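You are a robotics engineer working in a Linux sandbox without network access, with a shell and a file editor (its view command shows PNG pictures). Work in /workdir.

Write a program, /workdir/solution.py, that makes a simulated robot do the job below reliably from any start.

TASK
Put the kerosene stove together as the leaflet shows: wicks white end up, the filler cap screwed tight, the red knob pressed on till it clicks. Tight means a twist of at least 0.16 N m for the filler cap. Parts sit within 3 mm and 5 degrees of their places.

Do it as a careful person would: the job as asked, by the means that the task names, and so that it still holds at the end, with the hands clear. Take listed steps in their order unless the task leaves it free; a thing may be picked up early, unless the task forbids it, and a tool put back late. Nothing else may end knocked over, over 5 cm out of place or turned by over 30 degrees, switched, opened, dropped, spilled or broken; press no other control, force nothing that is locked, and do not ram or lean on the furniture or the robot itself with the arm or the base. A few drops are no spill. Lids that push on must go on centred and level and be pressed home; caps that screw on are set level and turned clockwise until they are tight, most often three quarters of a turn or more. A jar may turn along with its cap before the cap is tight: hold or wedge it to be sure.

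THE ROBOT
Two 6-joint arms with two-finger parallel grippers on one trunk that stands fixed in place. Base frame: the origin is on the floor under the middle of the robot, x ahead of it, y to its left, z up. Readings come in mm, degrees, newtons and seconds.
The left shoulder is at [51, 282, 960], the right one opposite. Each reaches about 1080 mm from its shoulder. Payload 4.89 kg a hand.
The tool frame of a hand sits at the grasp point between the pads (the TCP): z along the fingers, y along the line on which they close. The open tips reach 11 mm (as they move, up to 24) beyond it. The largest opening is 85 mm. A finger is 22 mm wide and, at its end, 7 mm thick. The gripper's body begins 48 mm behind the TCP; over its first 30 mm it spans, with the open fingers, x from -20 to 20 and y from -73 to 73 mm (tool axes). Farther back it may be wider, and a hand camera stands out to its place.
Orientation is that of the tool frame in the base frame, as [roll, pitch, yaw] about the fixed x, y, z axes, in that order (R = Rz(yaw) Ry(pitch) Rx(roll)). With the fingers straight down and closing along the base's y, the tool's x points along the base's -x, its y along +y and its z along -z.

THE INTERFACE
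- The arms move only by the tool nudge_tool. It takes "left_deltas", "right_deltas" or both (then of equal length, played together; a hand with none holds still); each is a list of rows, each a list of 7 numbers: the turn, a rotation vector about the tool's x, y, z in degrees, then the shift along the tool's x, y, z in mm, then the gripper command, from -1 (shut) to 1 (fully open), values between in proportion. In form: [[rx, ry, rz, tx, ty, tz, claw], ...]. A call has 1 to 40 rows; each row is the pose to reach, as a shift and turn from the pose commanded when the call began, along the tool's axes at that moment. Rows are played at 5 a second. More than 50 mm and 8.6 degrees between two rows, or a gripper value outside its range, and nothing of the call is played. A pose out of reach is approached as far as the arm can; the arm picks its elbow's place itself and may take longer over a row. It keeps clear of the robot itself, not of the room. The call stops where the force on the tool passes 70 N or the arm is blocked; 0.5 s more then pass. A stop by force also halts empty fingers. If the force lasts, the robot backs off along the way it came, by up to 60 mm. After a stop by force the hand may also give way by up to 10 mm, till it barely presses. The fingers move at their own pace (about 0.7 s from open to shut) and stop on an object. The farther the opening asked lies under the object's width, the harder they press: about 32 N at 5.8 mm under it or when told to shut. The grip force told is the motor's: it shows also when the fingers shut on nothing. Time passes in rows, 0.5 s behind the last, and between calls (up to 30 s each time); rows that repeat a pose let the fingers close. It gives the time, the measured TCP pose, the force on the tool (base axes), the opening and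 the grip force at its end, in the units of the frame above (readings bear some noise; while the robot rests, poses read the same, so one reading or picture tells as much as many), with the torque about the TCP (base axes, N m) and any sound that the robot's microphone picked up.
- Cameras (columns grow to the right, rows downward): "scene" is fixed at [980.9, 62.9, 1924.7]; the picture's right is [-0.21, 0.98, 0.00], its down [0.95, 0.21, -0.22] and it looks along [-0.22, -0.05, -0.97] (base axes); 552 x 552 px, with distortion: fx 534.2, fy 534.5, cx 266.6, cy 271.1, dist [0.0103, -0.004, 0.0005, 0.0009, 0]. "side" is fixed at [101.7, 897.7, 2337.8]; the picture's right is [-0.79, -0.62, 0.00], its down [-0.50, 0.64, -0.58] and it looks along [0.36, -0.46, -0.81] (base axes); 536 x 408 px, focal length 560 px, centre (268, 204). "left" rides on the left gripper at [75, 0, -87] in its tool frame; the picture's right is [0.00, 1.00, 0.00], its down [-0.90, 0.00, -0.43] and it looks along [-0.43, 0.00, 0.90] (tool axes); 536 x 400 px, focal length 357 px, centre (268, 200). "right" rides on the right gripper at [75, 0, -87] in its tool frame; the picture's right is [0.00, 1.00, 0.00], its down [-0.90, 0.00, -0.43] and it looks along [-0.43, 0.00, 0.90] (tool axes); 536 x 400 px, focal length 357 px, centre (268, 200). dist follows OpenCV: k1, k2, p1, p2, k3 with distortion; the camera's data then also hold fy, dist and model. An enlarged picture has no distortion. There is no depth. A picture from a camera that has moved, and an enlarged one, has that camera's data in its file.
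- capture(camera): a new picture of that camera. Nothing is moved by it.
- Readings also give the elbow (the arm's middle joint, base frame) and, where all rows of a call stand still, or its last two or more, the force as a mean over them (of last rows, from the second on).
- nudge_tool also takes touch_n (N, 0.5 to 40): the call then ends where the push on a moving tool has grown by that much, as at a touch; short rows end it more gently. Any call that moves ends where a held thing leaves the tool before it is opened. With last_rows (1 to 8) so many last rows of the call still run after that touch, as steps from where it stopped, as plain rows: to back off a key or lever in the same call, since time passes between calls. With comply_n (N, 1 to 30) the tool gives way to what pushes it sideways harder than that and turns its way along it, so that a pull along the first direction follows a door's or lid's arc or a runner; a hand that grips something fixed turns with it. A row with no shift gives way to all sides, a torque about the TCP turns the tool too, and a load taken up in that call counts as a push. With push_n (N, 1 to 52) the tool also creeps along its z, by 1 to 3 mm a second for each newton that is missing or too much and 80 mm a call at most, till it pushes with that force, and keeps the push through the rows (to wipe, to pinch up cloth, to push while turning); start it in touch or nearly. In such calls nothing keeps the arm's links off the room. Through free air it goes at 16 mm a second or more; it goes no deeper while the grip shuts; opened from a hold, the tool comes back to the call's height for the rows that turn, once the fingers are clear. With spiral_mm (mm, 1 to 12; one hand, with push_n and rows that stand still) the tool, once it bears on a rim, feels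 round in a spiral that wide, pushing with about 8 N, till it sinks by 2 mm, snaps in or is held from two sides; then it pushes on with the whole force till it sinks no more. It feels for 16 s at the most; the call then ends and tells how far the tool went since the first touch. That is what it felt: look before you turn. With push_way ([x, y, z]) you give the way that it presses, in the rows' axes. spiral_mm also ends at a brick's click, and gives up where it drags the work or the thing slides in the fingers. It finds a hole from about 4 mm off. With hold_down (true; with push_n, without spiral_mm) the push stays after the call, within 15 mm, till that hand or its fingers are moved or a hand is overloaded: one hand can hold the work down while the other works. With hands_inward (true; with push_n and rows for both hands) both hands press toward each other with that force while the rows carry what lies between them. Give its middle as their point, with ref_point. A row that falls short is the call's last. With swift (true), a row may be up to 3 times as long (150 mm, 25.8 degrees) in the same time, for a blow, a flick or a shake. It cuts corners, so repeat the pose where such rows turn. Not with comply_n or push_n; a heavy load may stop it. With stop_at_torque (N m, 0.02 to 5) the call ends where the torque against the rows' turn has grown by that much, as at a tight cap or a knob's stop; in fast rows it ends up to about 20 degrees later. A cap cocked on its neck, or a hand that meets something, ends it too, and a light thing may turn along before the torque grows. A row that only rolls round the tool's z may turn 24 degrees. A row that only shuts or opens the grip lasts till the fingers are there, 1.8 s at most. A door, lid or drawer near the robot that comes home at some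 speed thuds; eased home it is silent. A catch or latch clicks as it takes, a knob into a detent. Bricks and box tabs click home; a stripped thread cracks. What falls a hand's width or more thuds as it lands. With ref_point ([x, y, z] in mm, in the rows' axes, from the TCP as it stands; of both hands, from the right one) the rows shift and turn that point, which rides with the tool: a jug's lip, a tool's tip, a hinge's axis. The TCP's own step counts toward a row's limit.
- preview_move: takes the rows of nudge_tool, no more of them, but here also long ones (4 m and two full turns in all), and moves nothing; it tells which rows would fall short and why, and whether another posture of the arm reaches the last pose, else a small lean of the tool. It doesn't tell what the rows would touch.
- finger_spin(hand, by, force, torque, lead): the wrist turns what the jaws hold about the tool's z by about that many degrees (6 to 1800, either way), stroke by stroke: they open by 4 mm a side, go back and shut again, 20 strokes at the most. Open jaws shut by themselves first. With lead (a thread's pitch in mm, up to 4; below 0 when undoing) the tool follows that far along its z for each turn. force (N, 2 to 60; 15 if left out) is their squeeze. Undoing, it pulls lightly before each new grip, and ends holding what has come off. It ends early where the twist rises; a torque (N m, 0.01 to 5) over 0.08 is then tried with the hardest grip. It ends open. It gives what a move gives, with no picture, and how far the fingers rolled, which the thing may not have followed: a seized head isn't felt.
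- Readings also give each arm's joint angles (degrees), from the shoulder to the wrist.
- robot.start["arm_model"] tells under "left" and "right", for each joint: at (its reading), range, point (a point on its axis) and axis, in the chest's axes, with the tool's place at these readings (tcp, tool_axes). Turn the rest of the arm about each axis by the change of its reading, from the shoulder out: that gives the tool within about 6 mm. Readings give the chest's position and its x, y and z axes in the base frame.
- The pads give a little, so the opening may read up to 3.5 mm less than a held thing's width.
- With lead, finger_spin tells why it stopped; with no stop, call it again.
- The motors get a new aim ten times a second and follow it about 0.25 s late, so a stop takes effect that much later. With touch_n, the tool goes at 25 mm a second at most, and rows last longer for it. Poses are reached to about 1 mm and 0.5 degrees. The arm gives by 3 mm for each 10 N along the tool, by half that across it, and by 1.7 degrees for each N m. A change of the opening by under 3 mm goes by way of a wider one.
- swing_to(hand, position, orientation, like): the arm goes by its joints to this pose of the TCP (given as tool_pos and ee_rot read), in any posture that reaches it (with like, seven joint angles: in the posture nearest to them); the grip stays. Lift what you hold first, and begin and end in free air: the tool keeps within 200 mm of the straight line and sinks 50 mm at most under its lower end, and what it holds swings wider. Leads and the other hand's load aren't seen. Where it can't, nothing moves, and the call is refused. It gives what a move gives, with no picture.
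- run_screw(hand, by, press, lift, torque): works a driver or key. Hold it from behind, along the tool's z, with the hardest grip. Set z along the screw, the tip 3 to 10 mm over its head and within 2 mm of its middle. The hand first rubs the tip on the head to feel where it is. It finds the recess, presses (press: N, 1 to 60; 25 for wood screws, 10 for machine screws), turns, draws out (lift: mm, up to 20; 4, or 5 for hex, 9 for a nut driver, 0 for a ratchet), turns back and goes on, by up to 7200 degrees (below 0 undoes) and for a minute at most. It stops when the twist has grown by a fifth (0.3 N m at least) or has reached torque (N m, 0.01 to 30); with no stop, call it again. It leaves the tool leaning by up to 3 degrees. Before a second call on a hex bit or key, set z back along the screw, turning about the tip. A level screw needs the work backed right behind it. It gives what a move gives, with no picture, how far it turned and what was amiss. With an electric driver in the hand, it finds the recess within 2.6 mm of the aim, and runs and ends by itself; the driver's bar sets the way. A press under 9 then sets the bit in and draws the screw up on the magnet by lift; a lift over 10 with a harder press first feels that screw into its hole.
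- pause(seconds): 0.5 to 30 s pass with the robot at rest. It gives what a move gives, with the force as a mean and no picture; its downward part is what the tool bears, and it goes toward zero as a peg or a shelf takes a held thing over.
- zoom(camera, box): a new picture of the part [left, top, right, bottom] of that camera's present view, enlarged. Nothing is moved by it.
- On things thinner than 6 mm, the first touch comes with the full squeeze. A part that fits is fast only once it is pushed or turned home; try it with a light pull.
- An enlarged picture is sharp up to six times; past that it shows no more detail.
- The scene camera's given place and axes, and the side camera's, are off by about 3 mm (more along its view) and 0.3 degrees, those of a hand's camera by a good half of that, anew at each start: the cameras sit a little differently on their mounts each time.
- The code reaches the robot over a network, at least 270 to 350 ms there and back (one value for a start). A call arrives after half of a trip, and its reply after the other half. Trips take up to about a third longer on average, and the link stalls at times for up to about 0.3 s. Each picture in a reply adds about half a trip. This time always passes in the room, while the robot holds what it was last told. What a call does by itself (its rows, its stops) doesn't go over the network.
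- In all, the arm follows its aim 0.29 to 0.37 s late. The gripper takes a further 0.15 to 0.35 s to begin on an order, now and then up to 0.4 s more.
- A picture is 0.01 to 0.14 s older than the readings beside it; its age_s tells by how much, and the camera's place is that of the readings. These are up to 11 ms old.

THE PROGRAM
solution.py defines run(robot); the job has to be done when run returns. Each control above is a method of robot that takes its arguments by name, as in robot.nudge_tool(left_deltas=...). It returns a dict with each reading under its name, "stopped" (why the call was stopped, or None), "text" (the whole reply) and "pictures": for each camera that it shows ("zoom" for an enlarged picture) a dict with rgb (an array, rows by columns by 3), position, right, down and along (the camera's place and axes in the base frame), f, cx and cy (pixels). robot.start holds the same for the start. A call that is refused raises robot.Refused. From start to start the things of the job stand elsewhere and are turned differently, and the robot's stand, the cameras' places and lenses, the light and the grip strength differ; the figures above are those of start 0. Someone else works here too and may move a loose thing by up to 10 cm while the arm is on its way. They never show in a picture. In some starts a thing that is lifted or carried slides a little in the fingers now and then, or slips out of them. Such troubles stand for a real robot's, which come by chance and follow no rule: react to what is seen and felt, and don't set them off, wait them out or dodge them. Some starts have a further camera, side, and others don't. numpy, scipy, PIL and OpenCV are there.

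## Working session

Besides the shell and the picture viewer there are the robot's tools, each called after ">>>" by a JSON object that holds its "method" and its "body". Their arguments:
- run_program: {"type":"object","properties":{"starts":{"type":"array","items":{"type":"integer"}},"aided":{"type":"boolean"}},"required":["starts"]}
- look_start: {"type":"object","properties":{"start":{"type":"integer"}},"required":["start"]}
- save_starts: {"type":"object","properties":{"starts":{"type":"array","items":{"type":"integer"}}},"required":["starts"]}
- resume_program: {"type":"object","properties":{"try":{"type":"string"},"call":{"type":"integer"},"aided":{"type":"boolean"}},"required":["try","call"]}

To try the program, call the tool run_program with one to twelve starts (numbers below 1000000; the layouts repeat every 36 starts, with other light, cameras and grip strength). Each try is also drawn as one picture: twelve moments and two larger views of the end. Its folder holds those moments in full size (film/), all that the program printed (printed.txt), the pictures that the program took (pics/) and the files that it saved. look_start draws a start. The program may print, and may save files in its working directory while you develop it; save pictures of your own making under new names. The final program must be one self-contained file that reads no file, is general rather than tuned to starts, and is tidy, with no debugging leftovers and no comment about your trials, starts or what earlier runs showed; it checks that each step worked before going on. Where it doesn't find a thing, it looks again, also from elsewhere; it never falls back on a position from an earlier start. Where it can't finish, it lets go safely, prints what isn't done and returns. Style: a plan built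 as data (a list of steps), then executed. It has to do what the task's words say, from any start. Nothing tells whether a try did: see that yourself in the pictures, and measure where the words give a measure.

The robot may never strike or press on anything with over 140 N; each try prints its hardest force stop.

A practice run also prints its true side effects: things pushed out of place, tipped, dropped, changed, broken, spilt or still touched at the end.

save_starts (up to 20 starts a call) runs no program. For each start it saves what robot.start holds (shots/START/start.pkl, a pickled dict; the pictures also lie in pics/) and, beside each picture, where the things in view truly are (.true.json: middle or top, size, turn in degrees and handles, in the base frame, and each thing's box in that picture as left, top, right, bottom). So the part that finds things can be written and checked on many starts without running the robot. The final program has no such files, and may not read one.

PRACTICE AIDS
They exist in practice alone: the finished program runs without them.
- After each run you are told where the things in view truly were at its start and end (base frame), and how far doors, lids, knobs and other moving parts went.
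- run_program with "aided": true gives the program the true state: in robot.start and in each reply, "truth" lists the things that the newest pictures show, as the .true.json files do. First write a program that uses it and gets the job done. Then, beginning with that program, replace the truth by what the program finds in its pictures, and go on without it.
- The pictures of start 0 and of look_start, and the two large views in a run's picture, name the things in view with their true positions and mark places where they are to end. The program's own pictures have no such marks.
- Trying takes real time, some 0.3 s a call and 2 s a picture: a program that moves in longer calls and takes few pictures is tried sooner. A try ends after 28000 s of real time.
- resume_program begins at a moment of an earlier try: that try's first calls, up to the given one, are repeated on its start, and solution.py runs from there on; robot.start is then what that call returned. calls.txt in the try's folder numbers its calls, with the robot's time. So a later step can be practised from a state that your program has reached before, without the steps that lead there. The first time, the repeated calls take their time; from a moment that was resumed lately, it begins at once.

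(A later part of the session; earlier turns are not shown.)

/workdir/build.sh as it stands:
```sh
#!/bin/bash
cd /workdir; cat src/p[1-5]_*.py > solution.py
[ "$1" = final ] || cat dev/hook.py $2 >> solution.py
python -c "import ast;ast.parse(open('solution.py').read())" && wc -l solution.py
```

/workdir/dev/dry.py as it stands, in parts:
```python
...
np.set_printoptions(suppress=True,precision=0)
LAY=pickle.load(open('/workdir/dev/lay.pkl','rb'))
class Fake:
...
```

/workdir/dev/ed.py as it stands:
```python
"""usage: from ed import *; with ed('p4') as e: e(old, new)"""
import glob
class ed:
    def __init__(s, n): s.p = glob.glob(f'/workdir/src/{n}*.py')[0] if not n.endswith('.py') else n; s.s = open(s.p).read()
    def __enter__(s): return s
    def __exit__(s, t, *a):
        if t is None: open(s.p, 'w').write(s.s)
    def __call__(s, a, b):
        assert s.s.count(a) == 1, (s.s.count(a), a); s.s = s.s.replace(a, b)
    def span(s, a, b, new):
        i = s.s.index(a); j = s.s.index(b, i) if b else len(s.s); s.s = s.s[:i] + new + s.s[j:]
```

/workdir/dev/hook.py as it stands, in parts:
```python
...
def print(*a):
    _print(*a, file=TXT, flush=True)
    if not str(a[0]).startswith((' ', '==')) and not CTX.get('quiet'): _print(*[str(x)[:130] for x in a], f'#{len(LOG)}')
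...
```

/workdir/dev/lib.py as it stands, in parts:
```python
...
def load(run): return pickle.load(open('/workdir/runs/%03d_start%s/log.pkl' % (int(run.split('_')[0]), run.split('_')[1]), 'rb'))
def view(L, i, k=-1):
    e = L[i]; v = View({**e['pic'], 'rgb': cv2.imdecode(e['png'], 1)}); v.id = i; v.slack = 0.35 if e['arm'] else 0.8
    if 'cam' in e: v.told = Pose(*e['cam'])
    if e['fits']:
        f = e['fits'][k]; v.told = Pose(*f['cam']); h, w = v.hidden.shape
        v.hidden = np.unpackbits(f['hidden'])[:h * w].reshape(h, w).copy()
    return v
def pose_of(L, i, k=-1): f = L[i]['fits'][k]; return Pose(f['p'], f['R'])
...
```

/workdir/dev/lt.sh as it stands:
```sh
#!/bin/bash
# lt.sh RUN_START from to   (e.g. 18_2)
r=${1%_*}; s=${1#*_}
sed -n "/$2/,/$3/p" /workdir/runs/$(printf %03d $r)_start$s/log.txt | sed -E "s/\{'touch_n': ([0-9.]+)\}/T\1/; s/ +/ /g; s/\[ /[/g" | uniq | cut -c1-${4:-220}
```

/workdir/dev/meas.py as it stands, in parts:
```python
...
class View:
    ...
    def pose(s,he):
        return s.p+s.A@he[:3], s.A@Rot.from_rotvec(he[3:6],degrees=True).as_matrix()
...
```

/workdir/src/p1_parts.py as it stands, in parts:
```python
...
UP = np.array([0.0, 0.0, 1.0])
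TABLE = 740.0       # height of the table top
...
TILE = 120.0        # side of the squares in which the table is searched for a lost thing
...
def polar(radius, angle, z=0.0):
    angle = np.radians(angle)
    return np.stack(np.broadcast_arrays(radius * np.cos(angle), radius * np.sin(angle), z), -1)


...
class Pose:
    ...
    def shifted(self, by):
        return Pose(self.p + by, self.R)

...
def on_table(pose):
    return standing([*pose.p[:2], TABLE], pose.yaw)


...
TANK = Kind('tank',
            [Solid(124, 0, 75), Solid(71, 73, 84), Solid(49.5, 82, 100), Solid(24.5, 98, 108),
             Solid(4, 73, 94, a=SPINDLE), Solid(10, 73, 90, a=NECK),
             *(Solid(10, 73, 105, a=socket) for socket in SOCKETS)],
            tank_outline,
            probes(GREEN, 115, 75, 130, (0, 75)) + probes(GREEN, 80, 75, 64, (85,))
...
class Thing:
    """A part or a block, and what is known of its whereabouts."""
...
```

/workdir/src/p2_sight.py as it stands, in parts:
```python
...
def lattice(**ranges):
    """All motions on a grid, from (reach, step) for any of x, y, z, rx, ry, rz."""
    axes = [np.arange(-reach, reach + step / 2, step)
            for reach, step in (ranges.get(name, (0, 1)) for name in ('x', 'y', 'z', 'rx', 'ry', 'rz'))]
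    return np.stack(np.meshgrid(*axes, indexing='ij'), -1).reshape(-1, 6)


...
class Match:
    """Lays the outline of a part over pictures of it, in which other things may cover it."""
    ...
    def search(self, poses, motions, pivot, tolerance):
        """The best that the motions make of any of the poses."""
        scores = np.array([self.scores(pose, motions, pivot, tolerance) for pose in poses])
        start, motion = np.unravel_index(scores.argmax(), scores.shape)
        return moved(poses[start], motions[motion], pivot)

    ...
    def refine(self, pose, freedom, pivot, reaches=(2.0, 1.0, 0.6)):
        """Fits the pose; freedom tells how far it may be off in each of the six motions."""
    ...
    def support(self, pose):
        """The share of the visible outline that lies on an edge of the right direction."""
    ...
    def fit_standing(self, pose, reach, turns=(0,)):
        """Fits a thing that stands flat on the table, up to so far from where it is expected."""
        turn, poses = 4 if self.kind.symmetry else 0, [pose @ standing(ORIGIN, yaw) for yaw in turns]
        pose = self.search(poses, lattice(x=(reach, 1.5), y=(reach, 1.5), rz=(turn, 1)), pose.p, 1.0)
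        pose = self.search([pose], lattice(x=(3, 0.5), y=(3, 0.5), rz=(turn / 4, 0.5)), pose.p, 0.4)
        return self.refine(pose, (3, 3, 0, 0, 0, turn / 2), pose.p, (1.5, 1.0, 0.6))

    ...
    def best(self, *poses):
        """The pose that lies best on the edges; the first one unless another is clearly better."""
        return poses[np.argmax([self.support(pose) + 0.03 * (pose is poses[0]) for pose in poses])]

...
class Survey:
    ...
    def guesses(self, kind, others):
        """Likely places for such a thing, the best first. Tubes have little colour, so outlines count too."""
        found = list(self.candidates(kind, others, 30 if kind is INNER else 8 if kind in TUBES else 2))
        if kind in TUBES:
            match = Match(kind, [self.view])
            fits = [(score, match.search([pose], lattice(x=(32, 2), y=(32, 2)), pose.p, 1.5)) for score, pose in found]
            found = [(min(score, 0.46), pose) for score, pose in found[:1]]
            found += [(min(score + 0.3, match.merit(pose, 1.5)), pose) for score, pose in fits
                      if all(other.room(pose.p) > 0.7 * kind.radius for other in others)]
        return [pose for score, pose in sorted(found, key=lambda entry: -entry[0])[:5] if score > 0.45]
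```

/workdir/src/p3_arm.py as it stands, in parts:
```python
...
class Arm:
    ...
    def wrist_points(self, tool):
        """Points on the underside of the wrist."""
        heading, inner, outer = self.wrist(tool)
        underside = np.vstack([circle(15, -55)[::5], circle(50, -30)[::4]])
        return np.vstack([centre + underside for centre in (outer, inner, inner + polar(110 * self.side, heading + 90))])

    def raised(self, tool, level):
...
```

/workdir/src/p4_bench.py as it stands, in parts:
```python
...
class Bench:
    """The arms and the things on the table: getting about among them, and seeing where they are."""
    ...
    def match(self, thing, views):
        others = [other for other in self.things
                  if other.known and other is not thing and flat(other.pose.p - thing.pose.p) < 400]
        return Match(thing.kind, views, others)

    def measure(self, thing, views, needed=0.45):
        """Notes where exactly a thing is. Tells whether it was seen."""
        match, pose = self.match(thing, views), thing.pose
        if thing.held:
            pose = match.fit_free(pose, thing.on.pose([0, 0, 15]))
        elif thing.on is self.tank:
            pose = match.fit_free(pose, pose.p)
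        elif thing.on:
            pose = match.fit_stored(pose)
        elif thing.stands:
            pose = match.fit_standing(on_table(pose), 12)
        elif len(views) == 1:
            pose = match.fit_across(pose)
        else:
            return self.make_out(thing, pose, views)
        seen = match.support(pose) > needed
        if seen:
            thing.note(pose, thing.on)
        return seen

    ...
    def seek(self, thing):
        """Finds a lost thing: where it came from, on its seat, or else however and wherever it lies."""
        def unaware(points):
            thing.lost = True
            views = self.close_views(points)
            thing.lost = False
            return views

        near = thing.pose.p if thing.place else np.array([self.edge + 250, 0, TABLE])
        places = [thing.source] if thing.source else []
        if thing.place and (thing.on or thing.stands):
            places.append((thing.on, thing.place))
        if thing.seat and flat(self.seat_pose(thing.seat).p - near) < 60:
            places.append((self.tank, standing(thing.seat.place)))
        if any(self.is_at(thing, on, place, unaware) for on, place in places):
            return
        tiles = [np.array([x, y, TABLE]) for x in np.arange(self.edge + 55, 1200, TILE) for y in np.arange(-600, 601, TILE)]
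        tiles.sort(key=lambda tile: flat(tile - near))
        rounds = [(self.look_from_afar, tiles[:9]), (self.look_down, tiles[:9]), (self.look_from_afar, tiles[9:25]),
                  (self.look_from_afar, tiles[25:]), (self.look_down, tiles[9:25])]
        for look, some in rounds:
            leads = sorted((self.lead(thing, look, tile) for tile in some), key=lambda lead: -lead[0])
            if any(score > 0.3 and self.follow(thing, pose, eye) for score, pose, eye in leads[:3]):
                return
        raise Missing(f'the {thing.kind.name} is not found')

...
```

```bash
cd /workdir; python - <<'E'
import sys; sys.path.insert(0,'/workdir/dev')
from ed import *
with ed('p2') as e:
    e("""            match = Match(kind, [self.view])
            fits = [(score, match.search([pose], lattice(x=(32, 2), y=(32, 2)), pose.p, 1.5)) for score, pose in found]
""","""            match, around = Match(kind, [self.view]), lattice(x=(32, 2), y=(32, 2))
            fits = [(score, match.search([pose], around, pose.p, 1.5)) for score, pose in found]
""")
with ed('p3') as e:
    e("""        return np.vstack([centre + underside for centre in (outer, inner, inner + polar(110 * self.side, heading + 90))])
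""","""        joints = (outer, inner, inner + polar(110 * self.side, heading + 90))
        return np.vstack([joint + underside for joint in joints])
""")
with ed('p4') as e:
    e("""        tiles = [np.array([x, y, TABLE]) for x in np.arange(self.edge + 55, 1200, TILE) for y in np.arange(-600, 601, TILE)]
""","""        tiles = [np.array([x, y, TABLE])
                 for x in np.arange(self.edge + 55, 1200, TILE) for y in np.arange(-600, 601, TILE)]
""")
    e("""            pose = match.fit_standing(on_table(pose), 12)
""","""            pose = match.best(*(match.fit_standing(on_table(pose), reach) for reach in (1.5, 12)))
""")
E
./build.sh dev; df -h /workdir | tail -1; du -sh runs
```

```text
1896 solution.py
/dev/vda        252G  3.7G   78G   5% /
2.1G	runs
```

>>> {"method": "run_program", "body": {"starts": [180,181,182,183,184,185,186,187,188,189,190,191]}}

```text
start 180: the program ran to its end; ended at 1072 s after 453 calls; force stops 0; side effects: none; picture: runs/030_start180/film.png
truly, at the start (base frame, mm): stove tank middle [841.0, 45.0, 794.0], turned -93.0 degrees; wick middle [658.0, -181.0, 766.0], turned -93.0 degrees; wick middle [657.0, -217.0, 766.0], turned -93.0 degrees; wick middle [655.0, -253.0, 766.0], turned -93.0 degrees; wick middle [653.0, -288.0, 766.0], turned -93.0 degrees; wick middle [696.0, -182.0, 766.0], turned -93.0 degrees; wick middle [695.0, -218.0, 766.0], turned -93.0 degrees; wick middle [693.0, -254.0, 766.0], turned -93.0 degrees; wick middle [691.0, -290.0, 766.0], turned -93.0 degrees; inner chimney middle [788.0, -356.0, 777.0], turned 46.0 degrees; outer chimney middle [955.0, -352.0, 787.0], turned -153.0 degrees; heat shield middle [948.0, -183.0, 795.0], turned -88.0 degrees; flame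 spreader middle [784.0, -260.0, 753.0], turned -93.0 degrees; stove post middle [674.0, 434.0, 818.0], turned -93.0 degrees; stove post middle [672.0, 388.0, 818.0], turned -93.0 degrees; stove post middle [670.0, 342.0, 818.0], turned -93.0 degrees
truly, at the end (base frame, mm): stove tank middle [812.0, 15.0, 794.0], turned -93.0 degrees; wick middle [775.0, 1.0, 846.0], turned -123.0 degrees; wick middle [795.0, -20.0, 846.0], turned -153.0 degrees; wick middle [848.0, 28.0, 846.0], turned -83.0 degrees; wick middle [828.0, 50.0, 846.0], turned -72.0 degrees; inner chimney middle [812.0, 15.0, 877.0], turned 73.0 degrees; outer chimney middle [812.0, 16.0, 872.0], turned -106.0 degrees; heat shield middle [811.0, 15.0, 870.0], turned -61.0 degrees; flame spreader middle [812.0, 14.0, 920.0], turned -76.0 degrees; stove post middle [743.0, 90.0, 888.0], turned -122.0 degrees; stove post middle [887.0, 84.0, 888.0], turned -113.0 degrees; stove post middle [881.0, -60.0, 888.0], turned -123.0 degrees; stove post middle [737.0, -54.0, 888.0], turned -112.0 degrees; pan support middle [812.0, 14.0, 961.0], turned -93.0 degrees; filler cap middle [816.0, 116.0, 826.0], turned -133.0 degrees; wick knob middle [711.0, 20.0, 831.0], turned 23.0 degrees
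The stove is put together. #159
END 839s real #159

start 181: the program ran to its end; ended at 1214 s after 530 calls; force stops 0; side effects: none; picture: runs/030_start181/film.png
truly, at the start (base frame, mm): stove tank middle [900.0, -50.0, 794.0], turned -90.0 degrees; wick middle [784.0, -250.0, 766.0], turned -92.0 degrees; wick middle [783.0, -286.0, 766.0], turned -92.0 degrees; wick middle [782.0, -322.0, 766.0], turned -92.0 degrees; wick middle [780.0, -358.0, 766.0], turned -92.0 degrees; wick middle [822.0, -251.0, 766.0], turned -92.0 degrees; wick middle [821.0, -287.0, 766.0], turned -92.0 degrees; wick middle [820.0, -323.0, 766.0], turned -92.0 degrees; wick middle [818.0, -359.0, 766.0], turned -92.0 degrees; inner chimney middle [962.0, -462.0, 777.0], turned 164.0 degrees; outer chimney middle [1075.0, -463.0, 787.0], turned -171.0 degrees; heat shield middle [958.0, -278.0, 795.0], turned 3.0 degrees; flame spreader middle [751.0, -566.0, 753.0], turned 49.0 degrees; stove post middle [726.0, 308.0, 818.0], turned -93.0 degrees; stove post middle [724.0, 262.0, 818.0], turned -93.0 degrees; stove post middle [722.0, 216.0, 818.0], turned -93.0 degrees
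truly, at the end (base frame, mm): stove tank middle [819.0, -6.0, 794.0], turned -73.0 degrees; wick middle [788.0, -31.0, 846.0], turned -124.0 degrees; wick middle [815.0, -45.0, 846.0], turned -142.0 degrees; wick middle [849.0, 18.0, 846.0], turned 28.0 degrees; wick middle [823.0, 33.0, 846.0], turned -42.0 degrees; wick middle [795.0, 24.0, 846.0], turned -12.0 degrees; inner chimney middle [819.0, -7.0, 877.0], turned -171.0 degrees; outer chimney middle [819.0, -5.0, 872.0], turned -164.0 degrees; heat shield middle [819.0, -5.0, 870.0], turned 29.0 degrees; flame spreader middle [820.0, -7.0, 920.0], turned 86.0 degrees; stove post middle [729.0, 42.0, 888.0], turned -113.0 degrees; stove post middle [867.0, 84.0, 888.0], turned -103.0 degrees; stove post middle [909.0, -54.0, 888.0], turned -113.0 degrees; stove post middle [771.0, -96.0, 888.0], turned -103.0 degrees; pan support middle [818.0, -6.0, 961.0], turned -73.0 degrees; filler cap middle [790.0, 91.0, 826.0], turned -164.0 degrees
bring the tank within reach: the tank is not where it was expected #13
bring the tank within reach: the tank is not where it was expected #25
bring the tank within reach: the tank is not where it was expected #37
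The stove is put together. #201
END 976s real #201

start 182: the program ran to its end; ended at 1116 s after 467 calls; force stops 0; side effects: none; picture: runs/030_start182/film.png
truly, at the start (base frame, mm): stove tank middle [871.0, -9.0, 794.0], turned -88.0 degrees; wick middle [742.0, -190.0, 766.0], turned -93.0 degrees; wick middle [740.0, -226.0, 766.0], turned -93.0 degrees; wick middle [739.0, -262.0, 766.0], turned -93.0 degrees; wick middle [737.0, -298.0, 766.0], turned -93.0 degrees; wick middle [780.0, -192.0, 766.0], turned -93.0 degrees; wick middle [778.0, -228.0, 766.0], turned -93.0 degrees; wick middle [776.0, -264.0, 766.0], turned -93.0 degrees; wick middle [775.0, -300.0, 766.0], turned -93.0 degrees; inner chimney middle [869.0, -467.0, 777.0], turned 122.0 degrees; outer chimney middle [1066.0, -461.0, 787.0], turned -163.0 degrees; heat shield middle [978.0, -251.0, 795.0], turned -85.0 degrees; flame spreader middle [850.0, -265.0, 753.0], turned -89.0 degrees; stove post middle [723.0, 396.0, 818.0], turned -90.0 degrees; stove post middle [723.0, 350.0, 818.0], turned -90.0 degrees; stove post middle [722.0, 304.0, 818.0], turned -90.0 degrees
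truly, at the end (base frame, mm): stove tank middle [826.0, -10.0, 794.0], turned -88.0 degrees; wick middle [790.0, -25.0, 846.0], turned -118.0 degrees; wick middle [812.0, -46.0, 846.0], turned -158.0 degrees; wick middle [862.0, 6.0, 846.0], turned -79.0 degrees; wick middle [839.0, 27.0, 846.0], turned -160.0 degrees; inner chimney middle [826.0, -9.0, 877.0], turned 154.0 degrees; outer chimney middle [826.0, -9.0, 872.0], turned -131.0 degrees; heat shield middle [827.0, -10.0, 870.0], turned -73.0 degrees; flame spreader middle [826.0, -8.0, 920.0], turned -66.0 degrees; stove post middle [751.0, 60.0, 888.0], turned -121.0 degrees; stove post middle [896.0, 65.0, 888.0], turned -119.0 degrees; stove post middle [901.0, -79.0, 888.0], turned -108.0 degrees; stove post middle [756.0, -84.0, 888.0], turned -118.0 degrees; pan support middle [826.0, -9.0, 961.0], turned 2.0 degrees; filler cap middle [823.0, 91.0, 826.0], turned -76.0 degrees; wick knob middle [725.0, -13.0, 831.0], turned -74.0 degrees
The stove is put together. #166
END 889s real #166

start 183: the program ran to its end; ended at 1064 s after 441 calls; force stops 0; side effects: none; picture: runs/030_start183/film.png
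truly, at the start (base frame, mm): stove tank middle [865.0, -25.0, 794.0], turned 113.0 degrees; wick middle [688.0, -288.0, 766.0], turned -92.0 degrees; wick middle [686.0, -324.0, 766.0], turned -92.0 degrees; wick middle [685.0, -360.0, 766.0], turned -92.0 degrees; wick middle [684.0, -396.0, 766.0], turned -92.0 degrees; wick middle [726.0, -289.0, 766.0], turned -92.0 degrees; wick middle [724.0, -325.0, 766.0], turned -92.0 degrees; wick middle [723.0, -361.0, 766.0], turned -92.0 degrees; wick middle [722.0, -397.0, 766.0], turned -92.0 degrees; inner chimney middle [816.0, -592.0, 777.0], turned 171.0 degrees; outer chimney middle [937.0, -519.0, 787.0], turned 56.0 degrees; heat shield middle [962.0, -333.0, 795.0], turned -18.0 degrees; flame spreader middle [807.0, -312.0, 753.0], turned -85.0 degrees; stove post middle [699.0, 358.0, 818.0], turned -98.0 degrees; stove post middle [692.0, 313.0, 818.0], turned -98.0 degrees; stove post middle [686.0, 267.0, 818.0], turned -98.0 degrees
truly, at the end (base frame, mm): stove tank middle [811.0, -9.0, 794.0], turned 114.0 degrees; wick middle [838.0, 19.0, 846.0], turned -23.0 degrees; wick middle [811.0, 30.0, 846.0], turned -87.0 degrees; wick middle [784.0, -37.0, 846.0], turned -177.0 degrees; wick middle [812.0, -48.0, 846.0], turned -77.0 degrees; inner chimney middle [811.0, -10.0, 877.0], turned -146.0 degrees; outer chimney middle [811.0, -9.0, 872.0], turned 88.0 degrees; heat shield middle [811.0, -10.0, 870.0], turned 6.0 degrees; flame spreader middle [811.0, -10.0, 920.0], turned -61.0 degrees; stove post middle [906.0, -46.0, 888.0], turned -117.0 degrees; stove post middle [774.0, -104.0, 888.0], turned -127.0 degrees; stove post middle [717.0, 29.0, 888.0], turned -117.0 degrees; stove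 post middle [849.0, 86.0, 888.0], turned -106.0 degrees; pan support middle [812.0, -8.0, 961.0], turned -157.0 degrees; filler cap middle [852.0, -102.0, 826.0], turned -92.0 degrees; wick knob middle [904.0, 31.0, 831.0], turned 60.0 degrees
The stove is put together. #160
END 844s real #160

start 184: the program ran to its end; ended at 1160 s after 489 calls; force stops 0; side effects: none; picture: runs/030_start184/film.png
truly, at the start (base frame, mm): stove tank middle [840.0, 18.0, 794.0], turned -62.0 degrees; wick middle [665.0, -204.0, 766.0], turned -84.0 degrees; wick middle [668.0, -240.0, 766.0], turned -84.0 degrees; wick middle [672.0, -276.0, 766.0], turned -84.0 degrees; wick middle [676.0, -312.0, 766.0], turned -84.0 degrees; wick middle [702.0, -200.0, 766.0], turned -84.0 degrees; wick middle [706.0, -236.0, 766.0], turned -84.0 degrees; wick middle [710.0, -272.0, 766.0], turned -84.0 degrees; wick middle [714.0, -308.0, 766.0], turned -84.0 degrees; inner chimney middle [739.0, -402.0, 777.0], turned -102.0 degrees; outer chimney middle [982.0, -447.0, 787.0], turned -111.0 degrees; heat shield middle [964.0, -269.0, 795.0], turned -78.0 degrees; flame spreader middle [803.0, -308.0, 753.0], turned -109.0 degrees; stove post middle [672.0, 372.0, 818.0], turned -95.0 degrees; stove post middle [668.0, 327.0, 818.0], turned -95.0 degrees; stove post middle [664.0, 281.0, 818.0], turned -95.0 degrees
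truly, at the end (base frame, mm): stove tank middle [800.0, 34.0, 794.0], turned -63.0 degrees; wick middle [774.0, 3.0, 846.0], turned -73.0 degrees; wick middle [802.0, -5.0, 846.0], turned -19.0 degrees; wick middle [824.0, 63.0, 846.0], turned -99.0 degrees; wick middle [838.0, 37.0, 846.0], turned -43.0 degrees; wick middle [797.0, 72.0, 846.0], turned -32.0 degrees; wick middle [770.0, 59.0, 846.0], turned -12.0 degrees; inner chimney middle [799.0, 35.0, 877.0], turned -65.0 degrees; outer chimney middle [800.0, 33.0, 872.0], turned -54.0 degrees; heat shield middle [799.0, 34.0, 870.0], turned -61.0 degrees; flame spreader middle [799.0, 35.0, 920.0], turned -82.0 degrees; stove post middle [702.0, 65.0, 888.0], turned -123.0 degrees; stove post middle [831.0, 130.0, 888.0], turned -113.0 degrees; stove post middle [896.0, 2.0, 888.0], turned -123.0 degrees; stove post middle [768.0, -64.0, 888.0], turned -113.0 degrees; pan support middle [799.0, 34.0, 961.0], turned -63.0 degrees
bring the tank within reach: the tank is not where it was expected #15
The stove is put together. #177
END 899s real #177

start 185: the program ran to its end; ended at 1129 s after 479 calls; force stops 0; side effects: none; picture: runs/030_start185/film.png
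truly, at the start (base frame, mm): stove tank middle [806.0, 94.0, 794.0], turned -92.0 degrees; wick middle [651.0, -131.0, 766.0], turned -89.0 degrees; wick middle [651.0, -167.0, 766.0], turned -89.0 degrees; wick middle [652.0, -203.0, 766.0], turned -89.0 degrees; wick middle [653.0, -239.0, 766.0], turned -89.0 degrees; wick middle [689.0, -130.0, 766.0], turned -89.0 degrees; wick middle [689.0, -166.0, 766.0], turned -89.0 degrees; wick middle [690.0, -202.0, 766.0], turned -89.0 degrees; wick middle [691.0, -238.0, 766.0], turned -89.0 degrees; inner chimney middle [893.0, -408.0, 777.0], turned -177.0 degrees; outer chimney middle [1061.0, -283.0, 787.0], turned 3.0 degrees; heat shield middle [858.0, -144.0, 795.0], turned -74.0 degrees; flame spreader middle [872.0, -296.0, 753.0], turned -19.0 degrees; stove post middle [696.0, 475.0, 818.0], turned -88.0 degrees; stove post middle [697.0, 429.0, 818.0], turned -88.0 degrees; stove post middle [698.0, 383.0, 818.0], turned -88.0 degrees
truly, at the end (base frame, mm): stove tank middle [770.0, 79.0, 794.0], turned -90.0 degrees; wick middle [733.0, 64.0, 846.0], turned -110.0 degrees; wick middle [754.0, 43.0, 846.0], turned -52.0 degrees; wick middle [784.0, 43.0, 846.0], turned -121.0 degrees; wick middle [805.0, 64.0, 846.0], turned -70.0 degrees; wick middle [806.0, 94.0, 846.0], turned -98.0 degrees; wick middle [784.0, 114.0, 846.0], turned -60.0 degrees; wick middle [754.0, 115.0, 846.0], turned -115.0 degrees; wick middle [733.0, 94.0, 846.0], turned -30.0 degrees; inner chimney middle [769.0, 79.0, 877.0], turned -137.0 degrees; outer chimney middle [770.0, 79.0, 872.0], turned 43.0 degrees; heat shield middle [769.0, 78.0, 870.0], turned -56.0 degrees; flame spreader middle [769.0, 78.0, 920.0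], turned 13.0 degrees; stove post middle [698.0, 151.0, 888.0], turned -119.0 degrees; stove post middle [842.0, 151.0, 888.0], turned -111.0 degrees; stove post middle [842.0, 7.0, 888.0], turned -120.0 degrees
The stove is put together. #162
END 862s real #162

start 186: the program ran to its end; ended at 1065 s after 457 calls; force stops 0; side effects: none; picture: runs/030_start186/film.png
truly, at the start (base frame, mm): stove tank middle [908.0, 39.0, 794.0], turned -91.0 degrees; wick middle [702.0, -187.0, 766.0], turned -85.0 degrees; wick middle [705.0, -223.0, 766.0], turned -85.0 degrees; wick middle [708.0, -259.0, 766.0], turned -85.0 degrees; wick middle [711.0, -295.0, 766.0], turned -85.0 degrees; wick middle [740.0, -184.0, 766.0], turned -85.0 degrees; wick middle [743.0, -220.0, 766.0], turned -85.0 degrees; wick middle [746.0, -256.0, 766.0], turned -85.0 degrees; wick middle [749.0, -292.0, 766.0], turned -85.0 degrees; inner chimney middle [883.0, -417.0, 777.0], turned 173.0 degrees; outer chimney middle [1028.0, -386.0, 787.0], turned 176.0 degrees; heat shield middle [960.0, -182.0, 795.0], turned -90.0 degrees; flame spreader middle [834.0, -199.0, 753.0], turned -104.0 degrees; stove post middle [746.0, 468.0, 818.0], turned -103.0 degrees; stove post middle [736.0, 423.0, 818.0], turned -103.0 degrees; stove post middle [726.0, 378.0, 818.0], turned -103.0 degrees
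truly, at the end (base frame, mm): stove tank middle [815.0, 10.0, 794.0], turned -90.0 degrees; wick middle [779.0, -5.0, 846.0], turned -120.0 degrees; wick middle [801.0, -26.0, 846.0], turned -100.0 degrees; wick middle [851.0, 25.0, 846.0], turned -16.0 degrees; wick middle [851.0, -4.0, 846.0], turned -70.0 degrees; wick middle [830.0, 47.0, 846.0], turned -59.0 degrees; inner chimney middle [815.0, 11.0, 877.0], turned -159.0 degrees; outer chimney middle [816.0, 10.0, 872.0], turned -155.0 degrees; heat shield middle [816.0, 11.0, 870.0], turned -80.0 degrees; flame spreader middle [814.0, 12.0, 920.0], turned -94.0 degrees; stove post middle [743.0, 83.0, 888.0], turned -140.0 degrees; stove post middle [888.0, 82.0, 888.0], turned -129.0 degrees; stove post middle [887.0, -62.0, 888.0], turned -129.0 degrees; stove post middle [743.0, -62.0, 888.0], turned -131.0 degrees; pan support middle [815.0, 10.0, 961.0], turned -91.0 degrees; filler cap middle [816.0, 111.0, 826.0], turned -170.0 degrees
The stove is put together. #160
END 848s real #160

start 187: the program ran to its end; ended at 1259 s after 563 calls; force stops 0; side effects: none; picture: runs/030_start187/film.png
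truly, at the start (base frame, mm): stove tank middle [882.0, 119.0, 794.0], turned -98.0 degrees; wick middle [711.0, -90.0, 766.0], turned -74.0 degrees; wick middle [721.0, -124.0, 766.0], turned -74.0 degrees; wick middle [731.0, -159.0, 766.0], turned -74.0 degrees; wick middle [741.0, -194.0, 766.0], turned -74.0 degrees; wick middle [747.0, -79.0, 766.0], turned -74.0 degrees; wick middle [757.0, -114.0, 766.0], turned -74.0 degrees; wick middle [767.0, -148.0, 766.0], turned -74.0 degrees; wick middle [777.0, -183.0, 766.0], turned -74.0 degrees; inner chimney middle [825.0, -276.0, 777.0], turned -122.0 degrees; outer chimney middle [996.0, -299.0, 787.0], turned -5.0 degrees; heat shield middle [923.0, -130.0, 795.0], turned -100.0 degrees; flame spreader middle [697.0, -307.0, 753.0], turned -77.0 degrees; stove post middle [686.0, 403.0, 818.0], turned -97.0 degrees; stove post middle [681.0, 358.0, 818.0], turned -97.0 degrees; stove post middle [675.0, 312.0, 818.0], turned -97.0 degrees
truly, at the end (base frame, mm): stove tank middle [783.0, 101.0, 794.0], turned -98.0 degrees; wick middle [745.0, 90.0, 846.0], turned -55.0 degrees; wick middle [763.0, 67.0, 846.0], turned -66.0 degrees; wick middle [816.0, 81.0, 846.0], turned -27.0 degrees; wick middle [802.0, 134.0, 846.0], turned -57.0 degrees; wick middle [792.0, 63.0, 846.0], turned -57.0 degrees; wick middle [820.0, 111.0, 846.0], turned -105.0 degrees; wick middle [773.0, 138.0, 846.0], turned -30.0 degrees; inner chimney middle [782.0, 101.0, 877.0], turned -102.0 degrees; outer chimney middle [782.0, 100.0, 872.0], turned 28.0 degrees; heat shield middle [782.0, 101.0, 870.0], turned -75.0 degrees; flame spreader middle [781.0, 102.0, 920.0], turned -54.0 degrees; stove post middle [721.0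, 182.0, 888.0], turned -116.0 degrees; stove post middle [864.0, 162.0, 888.0], turned -109.0 degrees; stove post middle [845.0, 19.0, 888.0], turned -123.0 degrees; stove post middle [702.0, 39.0, 888.0], turned -119.0 degrees
calibrate the hand cameras: the tank is not where it was expected #23
set the inner chimney on: the inner chimney slipped out of the fingers #116
put post 2 in: the post slipped out of the fingers #170
found post on post block [675 311 817] lean 0 to 3  #178
The stove is put together. #206
END 965s real #206

start 188: the program ran to its end; ended at 1179 s after 506 calls; force stops 0; side effects: none; picture: runs/030_start188/film.png
truly, at the start (base frame, mm): stove tank middle [931.0, 171.0, 794.0], turned 179.0 degrees; wick middle [711.0, -140.0, 766.0], turned -64.0 degrees; wick middle [726.0, -173.0, 766.0], turned -64.0 degrees; wick middle [742.0, -205.0, 766.0], turned -64.0 degrees; wick middle [757.0, -237.0, 766.0], turned -64.0 degrees; wick middle [745.0, -124.0, 766.0], turned -64.0 degrees; wick middle [761.0, -156.0, 766.0], turned -64.0 degrees; wick middle [776.0, -189.0, 766.0], turned -64.0 degrees; wick middle [792.0, -221.0, 766.0], turned -64.0 degrees; inner chimney middle [774.0, -318.0, 777.0], turned -68.0 degrees; outer chimney middle [982.0, -316.0, 787.0], turned -152.0 degrees; heat shield middle [989.0, -108.0, 795.0], turned 15.0 degrees; flame spreader middle [679.0, -362.0, 753.0], turned 112.0 degrees; stove post middle [695.0, 557.0, 818.0], turned -94.0 degrees; stove post middle [692.0, 511.0, 818.0], turned -94.0 degrees; stove post middle [688.0, 465.0, 818.0], turned -94.0 degrees
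truly, at the end (base frame, mm): stove tank middle [804.0, 45.0, 794.0], turned -140.0 degrees; wick middle [816.0, 8.0, 846.0], turned -20.0 degrees; wick middle [786.0, 10.0, 846.0], turned -51.0 degrees; wick middle [823.0, 80.0, 846.0], turned -60.0 degrees; wick middle [792.0, 82.0, 846.0], turned -80.0 degrees; inner chimney middle [804.0, 45.0, 877.0], turned -49.0 degrees; outer chimney middle [804.0, 45.0, 872.0], turned -123.0 degrees; heat shield middle [804.0, 45.0, 870.0], turned 34.0 degrees; flame spreader middle [804.0, 45.0, 920.0], turned 141.0 degrees; stove post middle [813.0, 146.0, 888.0], turned -113.0 degrees; stove post middle [906.0, 36.0, 888.0], turned -130.0 degrees; stove post middle [795.0, -57.0, 888.0], turned -129.0 degrees; stove post middle [703.0, 54.0, 888.0], turned -127.0 degrees; pan support middle [804.0, 45.0, 961.0], turned 129.0 degrees; filler cap middle [882.0, 110.0, 826.0], turned -104.0 degrees; wick knob middle [740.0, 122.0, 831.0], turned 141.0 degrees
screw the filler cap on: the filler cap is not where it was expected #33
put wick 8 in: the wick slipped out of the fingers #101
found wick on wick block [ 791 -220  765] lean 0 to 114  #113
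The stove is put together. #186
END 903s real #186

start 189: the program ran to its end; ended at 1096 s after 477 calls; force stops 0; side effects: none; picture: runs/030_start189/film.png
truly, at the start (base frame, mm): stove tank middle [854.0, 89.0, 794.0], turned -91.0 degrees; wick middle [719.0, -79.0, 766.0], turned -104.0 degrees; wick middle [710.0, -114.0, 766.0], turned -104.0 degrees; wick middle [701.0, -149.0, 766.0], turned -104.0 degrees; wick middle [692.0, -184.0, 766.0], turned -104.0 degrees; wick middle [756.0, -89.0, 766.0], turned -104.0 degrees; wick middle [747.0, -123.0, 766.0], turned -104.0 degrees; wick middle [738.0, -158.0, 766.0], turned -104.0 degrees; wick middle [729.0, -193.0, 766.0], turned -104.0 degrees; inner chimney middle [652.0, -294.0, 777.0], turned 28.0 degrees; outer chimney middle [833.0, -417.0, 787.0], turned -68.0 degrees; heat shield middle [941.0, -171.0, 795.0], turned -77.0 degrees; flame spreader middle [774.0, -278.0, 753.0], turned -114.0 degrees; stove post middle [675.0, 462.0, 818.0], turned -88.0 degrees; stove post middle [676.0, 416.0, 818.0], turned -88.0 degrees; stove post middle [678.0, 370.0, 818.0], turned -88.0 degrees
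truly, at the end (base frame, mm): stove tank middle [753.0, 102.0, 794.0], turned -90.0 degrees; wick middle [717.0, 87.0, 846.0], turned -110.0 degrees; wick middle [738.0, 66.0, 846.0], turned -59.0 degrees; wick middle [768.0, 67.0, 846.0], turned -120.0 degrees; wick middle [789.0, 87.0, 846.0], turned -80.0 degrees; wick middle [789.0, 118.0, 846.0], turned -80.0 degrees; wick middle [767.0, 138.0, 846.0], turned -59.0 degrees; wick middle [738.0, 138.0, 846.0], turned -110.0 degrees; wick middle [716.0, 117.0, 846.0], turned -50.0 degrees; inner chimney middle [753.0, 103.0, 877.0], turned 58.0 degrees; outer chimney middle [752.0, 103.0, 872.0], turned -68.0 degrees; heat shield middle [753.0, 102.0, 870.0], turned -47.0 degrees; flame spreader middle [753.0, 104.0, 920.0], turned -83.0 degrees; stove post middle [680.0, 174.0, 888.0], turned -110.0 degrees; stove post middle [825.0, 175.0, 888.0], turned -110.0 degrees; stove post middle [825.0, 31.0, 888.0], turned -120.0 degrees
The stove is put together. #165
END 842s real #165

start 190: the program ran to its end; ended at 1038 s after 458 calls; force stops 0; side effects: none; picture: runs/030_start190/film.png
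truly, at the start (base frame, mm): stove tank middle [835.0, -44.0, 794.0], turned -98.0 degrees; wick middle [653.0, -257.0, 766.0], turned -80.0 degrees; wick middle [659.0, -292.0, 766.0], turned -80.0 degrees; wick middle [666.0, -328.0, 766.0], turned -80.0 degrees; wick middle [672.0, -363.0, 766.0], turned -80.0 degrees; wick middle [690.0, -250.0, 766.0], turned -80.0 degrees; wick middle [696.0, -285.0, 766.0], turned -80.0 degrees; wick middle [703.0, -321.0, 766.0], turned -80.0 degrees; wick middle [709.0, -356.0, 766.0], turned -80.0 degrees; inner chimney middle [823.0, -404.0, 777.0], turned 109.0 degrees; outer chimney middle [953.0, -496.0, 787.0], turned -84.0 degrees; heat shield middle [956.0, -304.0, 795.0], turned -91.0 degrees; flame spreader middle [821.0, -245.0, 753.0], turned 164.0 degrees; stove post middle [692.0, 320.0, 818.0], turned -89.0 degrees; stove post middle [692.0, 274.0, 818.0], turned -89.0 degrees; stove post middle [693.0, 228.0, 818.0], turned -89.0 degrees
truly, at the end (base frame, mm): stove tank middle [805.0, -24.0, 794.0], turned -98.0 degrees; wick middle [767.0, -34.0, 846.0], turned -17.0 degrees; wick middle [786.0, -57.0, 846.0], turned -57.0 degrees; wick middle [815.0, -62.0, 846.0], turned -27.0 degrees; wick middle [843.0, -14.0, 846.0], turned -18.0 degrees; wick middle [839.0, -43.0, 846.0], turned -27.0 degrees; wick middle [824.0, 10.0, 846.0], turned -57.0 degrees; wick middle [772.0, -4.0, 846.0], turned -18.0 degrees; inner chimney middle [804.0, -24.0, 877.0], turned 142.0 degrees; outer chimney middle [806.0, -23.0, 872.0], turned -52.0 degrees; heat shield middle [805.0, -24.0, 870.0], turned -69.0 degrees; flame spreader middle [804.0, -23.0, 920.0], turned -173.0 degrees; stove post middle [744.0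, 58.0, 888.0], turned -108.0 degrees; stove post middle [886.0, 38.0, 888.0], turned -108.0 degrees; stove post middle [867.0, -105.0, 888.0], turned -107.0 degrees; stove post middle [724.0, -85.0, 888.0], turned -107.0 degrees
put wick 3 in: the flame spreader seems to have been moved #54
The stove is put together. #171
END 832s real #171

start 191: the program ran to its end; ended at 1169 s after 490 calls; force stops 0; side effects: none; picture: runs/030_start191/film.png
truly, at the start (base frame, mm): stove tank middle [900.0, 50.0, 794.0], turned -90.0 degrees; wick middle [735.0, -175.0, 766.0], turned -81.0 degrees; wick middle [741.0, -211.0, 766.0], turned -81.0 degrees; wick middle [747.0, -246.0, 766.0], turned -81.0 degrees; wick middle [752.0, -282.0, 766.0], turned -81.0 degrees; wick middle [773.0, -169.0, 766.0], turned -81.0 degrees; wick middle [779.0, -205.0, 766.0], turned -81.0 degrees; wick middle [784.0, -240.0, 766.0], turned -81.0 degrees; wick middle [790.0, -276.0, 766.0], turned -81.0 degrees; inner chimney middle [876.0, -309.0, 777.0], turned -70.0 degrees; outer chimney middle [1019.0, -370.0, 787.0], turned 10.0 degrees; heat shield middle [1046.0, -194.0, 795.0], turned -86.0 degrees; flame spreader middle [721.0, -93.0, 753.0], turned -102.0 degrees; stove post middle [724.0, 407.0, 818.0], turned -95.0 degrees; stove post middle [720.0, 362.0, 818.0], turned -95.0 degrees; stove post middle [716.0, 316.0, 818.0], turned -95.0 degrees
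truly, at the end (base frame, mm): stove tank middle [800.0, 74.0, 794.0], turned -82.0 degrees; wick middle [766.0, 55.0, 846.0], turned -62.0 degrees; wick middle [789.0, 36.0, 846.0], turned -92.0 degrees; wick middle [819.0, 41.0, 846.0], turned -31.0 degrees; wick middle [833.0, 94.0, 846.0], turned -7.0 degrees; wick middle [837.0, 64.0, 846.0], turned -52.0 degrees; wick middle [809.0, 112.0, 846.0], turned -91.0 degrees; wick middle [780.0, 108.0, 846.0], turned -21.0 degrees; wick middle [761.0, 84.0, 846.0], turned -12.0 degrees; inner chimney middle [799.0, 74.0, 877.0], turned -42.0 degrees; outer chimney middle [799.0, 75.0, 872.0], turned 38.0 degrees; heat shield middle [799.0, 75.0, 870.0], turned -58.0 degrees; flame spreader middle [798.0, 74.0, 920.0], turned -93.0 degrees; stove post middle [718.0, 136.0, 888.0], turned -116.0 degrees; stove post middle [861.0, 156.0, 888.0], turned -113.0 degrees; stove post middle [881.0, 12.0, 888.0], turned -123.0 degrees
The stove is put together. #167
END 903s real #167
```

```bash
cd /workdir; python dev/stat.py 30 300; dev/lt.sh 30_181 "== find" "== calib" 160 | grep  "tank\|CAL" | head -50; echo; dev/lt.sh 30_184 "== find" "== calib" 160 | grep  "tank\|CAL" | head -20
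```

```text
030_start180 26 N 
030_start181 26 N !bring the tank within reach: the tank is not where it was expected; !bring the tank within reach: the tank is not where it was expected; !bring the tank within reach: the tank is not where it was expected
030_start182 23 N spiral(4 in)
030_start183 31 N spiral(cap on)
030_start184 33 N !bring the tank within reach: the tank is not where it was expected; spiral(2 in); spiral(2 in)
030_start185 31 N spiral(8 in)
030_start186 42 N 
030_start187 38 N !calibrate the hand cameras: the tank is not where it was expected; spiral(cap on); left chimney on; !set the inner chimney on: the inner chimney slipped out of the fingers; BIG(heat shield True slid [-2.7 0.1 0.2] turn [-0.3 -0.1 0.1]); left 2 in; !put post 2 in: the post slipped out of the fingers
030_start188 40 N !screw the filler cap on: the filler cap is not where it was expected; !put wick 8 in: the wick slipped out of the fingers; left 8 in; !found wick on wick block [ 791 -220  765] lean 0 to 114 
030_start189 28 N F15(knob on); F16(knob on); F20(knob on); F20(knob on); F21(knob on); F25(knob on); BIG(red knob True slid [ 1.4 0.2 -5.2] turn [-0. 0.5 0. ])
030_start190 20 N !put wick 3 in: the flame spreader seems to have been moved
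030_start191 36 N spiral(5 in); BIG(post True slid [0.7 0.5 7. ] turn [ 0.1 -0.8 0. ])
SITS max xy,z,lean: {'red knob': [0.9, 0.9, 1.3], 'filler cap': [1.4, 1.3, 3.9], 'wick': [1.4, 0.6, 1.9], 'inner chimney': [1.3, 0.4, 0.5], 'flame spreader': [2.0, 0.6, 1.5], 'outer chimney': [1.1, 0.7, 0.4], 'heat shield': [1.2, 0.3, 0.2], 'post': [3.6, 1.0, 1.4], 'pan support': [1.1, 0.8, 0.1]}
support min/5%: {'tank': (0.0, 0.55), 'red knob': (0.33, 0.76), 'filler cap': (0.0, 0.5), 'wick block': (0.84, 0.93), 'flame spreader': (0.33, 0.6), 'wick': (0.6, 0.69), 'inner chimney': (0.48, 0.7), 'heat shield': (0.25, 0.65), 'outer chimney': (0.26, 0.49), 'post block': (0.72, 0.96), 'post': (0.66, 0.74), 'pan support': (0.59, 0.69)}
 survey tank [[900, -55]]
 see tank [2] 0.93/564 [901.4 -56.1 740.0 lean 0.0 yaw 180.0]
== bring the tank within reach (39s real, call 13)
 see tank [12] 0.45/539 [895.0 -49.8 739.9 lean 0.5 yaw 179.7]
bring the tank within reach: the tank is not where it was expected
 survey tank [[900, -55]]
 see tank [23] 0.93/564 [901.4 -56.1 740.0 lean 0.0 yaw 180.0]
 see tank [24] 0.49/539 [895.8 -49.7 739.2 lean 0.6 yaw 179.8]
bring the tank within reach: the tank is not where it was expected
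 survey tank [[900, -55]]
 see tank [35] 0.94/564 [901.4 -56.1 740.0 lean 0.0 yaw 180.0]
 see tank [36] 0.49/539 [895.6 -49.7 739.5 lean 0.8 yaw 179.9]
bring the tank within reach: the tank is not where it was expected
 survey tank [[900, -55]]
 see tank [47] 0.93/564 [901.4 -56.1 740.0 lean 0.0 yaw 180.0]
 see tank [48] 0.81/542 [898.7 -48.2 735.8 lean 0.5 yaw -179.9]
 see tank [49] 0.93/486 [902.5 -49.0 734.5 lean 0.1 yaw -179.9]
 see tank [50] 0.92/464 [901.7 -47.0 735.1 lean 0.1 yaw -179.9]
 see tank [51] 0.93/477 [898.6 -47.8 734.6 lean 0.1 yaw -179.9]
 see tank [52] 0.95/495 [899.9 -45.4 735.1 lean 0.0 yaw -179.9]
 see tank [48] 0.95/544 [900.1 -50.0 740.0 lean 0.0 yaw 179.9]
 see tank [49] 0.93/486 [900.1 -50.0 740.0 lean 0.0 yaw 179.9]
 see tank [50] 0.89/464 [900.1 -50.0 740.0 lean 0.0 yaw 179.9]
 see tank [51] 0.92/478 [900.1 -50.0 740.0 lean 0.0 yaw 179.9]
 see tank [52] 0.94/495 [900.1 -50.0 740.0 lean 0.0 yaw 179.9]
 CAL right [-0.6 -0.2 -0.8] [-1.6 1.4 -5.5] [-0.08, -0.11, 0.13] [900.1 -50.0 740.0 lean 0.0 yaw 179.9] scene [1.3 -6.1 0. ]
 see tank [53] 0.81/329 [900.0 -50.0 740.0 lean 0.0 yaw 179.9]
 GRASP tank right head 10 tilt 8 gap 47.7 hold [19.4 0. 119.8]
 see tank [54] 0.89/371 [902.1 3.8 740.0 lean 0.0 yaw -163.5]
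 see tank [55] 0.84/316 [901.8 3.6 740.0 lean 0.0 yaw -163.5]
 GRASP tank right head 16 tilt 15 gap 48.7 hold [30.9 -0. 117.3]
 see tank [56] 0.84/326 [878.5 -49.4 740.0 lean 0.0 yaw -163.2]

 survey tank [[842, 10]]
 see tank [2] 0.94/565 [841.3 8.7 740.0 lean 0.0 yaw -152.1]
== bring the tank within reach (39s real, call 13)
 see tank [12] 0.92/538 [840.7 16.9 742.1 lean 0.1 yaw -152.0]
 see tank [13] 0.93/472 [840.1 16.7 742.2 lean 0.1 yaw -152.0]
 see tank [14] 0.15/444 [839.1 22.6 742.2 lean 0.4 yaw -154.4]
bring the tank within reach: the tank is not where it was expected
 survey tank [[876, 55]]
 see tank [25] 0.95/565 [877.6 55.0 740.0 lean 0.0 yaw -153.3]
 see tank [26] 0.94/538 [877.3 62.9 741.8 lean 0.2 yaw -153.4]
 see tank [27] 0.95/479 [876.5 62.9 741.9 lean 0.1 yaw -153.3]
 see tank [28] 0.95/451 [876.5 62.9 742.1 lean 0.1 yaw -153.3]
 see tank [29] 0.93/490 [877.7 63.4 741.9 lean 0.2 yaw -153.4]
 see tank [30] 0.96/498 [876.3 63.1 741.8 lean 0.1 yaw -153.3]
 see tank [26] 0.93/538 [876.8 63.8 740.0 lean 0.0 yaw -153.5]
 see tank [27] 0.94/479 [876.8 63.8 740.0 lean 0.0 yaw -153.5]
 see tank [28] 0.93/451 [876.8 63.8 740.0 lean 0.0 yaw -153.5]
 see tank [29] 0.93/490 [876.8 63.8 740.0 lean 0.0 yaw -153.5]
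 see tank [30] 0.97/499 [876.8 63.8 740.0 lean 0.0 yaw -153.5]
 CAL left [-1.7 0.7 0.4] [0.6 -1.7 1.2] [0.0, -0.02, 0.18] [876.8 63.8 740.0 lean 0.0 yaw -153.5] scene [0.8 -8.8 0. ]
```

```bash
cd /workdir/dev; cat > t_cal.py <<'E'
from lib import *
import time
rng=np.random.default_rng(1)
def old(m,p,reach):
    p=m.fit_standing(p,reach); return m.refine(p,(3,3,3,.5,.5,2),p.p+100*UP)
def new(m,p,reach):
    p=m.best(*(m.fit_standing(p.shifted(z*UP),reach) for z in (0,-4,4,-8,8))); return m.refine(p,(3,3,3,.5,.5,2),p.p+100*UP)
for run,ids in (('30_181',[12,24,36,48,49,50,51,52]),('30_184',[26,27,28,29,30]),('30_190',[12,13,14,15,16])):
    L=load(run); good=pose_of(L,ids[-1]); others=[Thing(k,Pose(p,R)) for n,p,R in L[ids[-1]]['things'] for k in Bench.LOOSE[1:] if k.name==n]
    for i in ids:
        out=[]
        for dz in (0,-10,-7,7,10):
            v=view(L,i,0 if dz==0 else -1); v.slack=.8
            v.told=v.told.shifted(v.told.R@[rng.normal()*2*(dz!=0),rng.normal()*2*(dz!=0),dz]); m=Match(TANK,[v],others); g=good.shifted([3,-2,0]); t=time.time()
            out.append('%.2f/%.2f'%(m.support(old(m,g,9)),m.support(new(m,g,9))))
        print(run,i,*out,'%.1fs'%(time.time()-t))
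E
python t_cal.py
```

```text
30_181 12 0.47/0.96 0.96/0.96 0.96/0.96 0.35/0.96 0.30/0.45 1.8s
30_181 24 0.47/0.94 0.94/0.94 0.94/0.94 0.33/0.93 0.30/0.47 2.0s
30_181 36 0.46/0.93 0.93/0.94 0.94/0.94 0.34/0.93 0.28/0.46 2.0s
30_181 48 0.60/0.95 0.40/0.95 0.84/0.95 0.46/0.95 0.42/0.95 1.9s
30_181 49 0.41/0.93 0.36/0.93 0.60/0.93 0.39/0.93 0.31/0.93 1.8s
30_181 50 0.40/0.92 0.43/0.92 0.92/0.92 0.44/0.92 0.38/0.92 2.3s
30_181 51 0.43/0.93 0.41/0.93 0.77/0.93 0.44/0.93 0.34/0.93 2.2s
30_181 52 0.95/0.95 0.95/0.95 0.94/0.95 0.94/0.95 0.95/0.95 2.2s
30_184 26 0.94/0.94 0.58/0.94 0.90/0.94 0.46/0.94 0.41/0.94 1.8s
30_184 27 0.95/0.95 0.39/0.95 0.94/0.95 0.51/0.95 0.42/0.95 1.6s
30_184 28 0.95/0.95 0.35/0.95 0.49/0.95 0.28/0.95 0.34/0.95 1.9s
30_184 29 0.93/0.93 0.35/0.93 0.40/0.93 0.44/0.93 0.30/0.93 2.2s
30_184 30 0.96/0.96 0.96/0.96 0.96/0.96 0.96/0.96 0.96/0.96 1.7s
30_190 12 0.94/0.94 0.36/0.94 0.94/0.94 0.42/0.94 0.41/0.94 2.2s
30_190 13 0.90/0.90 0.39/0.90 0.44/0.90 0.43/0.90 0.31/0.90 1.7s
30_190 14 0.93/0.93 0.44/0.93 0.31/0.93 0.39/0.93 0.32/0.93 1.5s
30_190 15 0.90/0.90 0.34/0.91 0.34/0.91 0.41/0.91 0.29/0.91 1.6s
30_190 16 0.93/0.93 0.93/0.93 0.93/0.93 0.93/0.93 0.93/0.93 1.7s
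```

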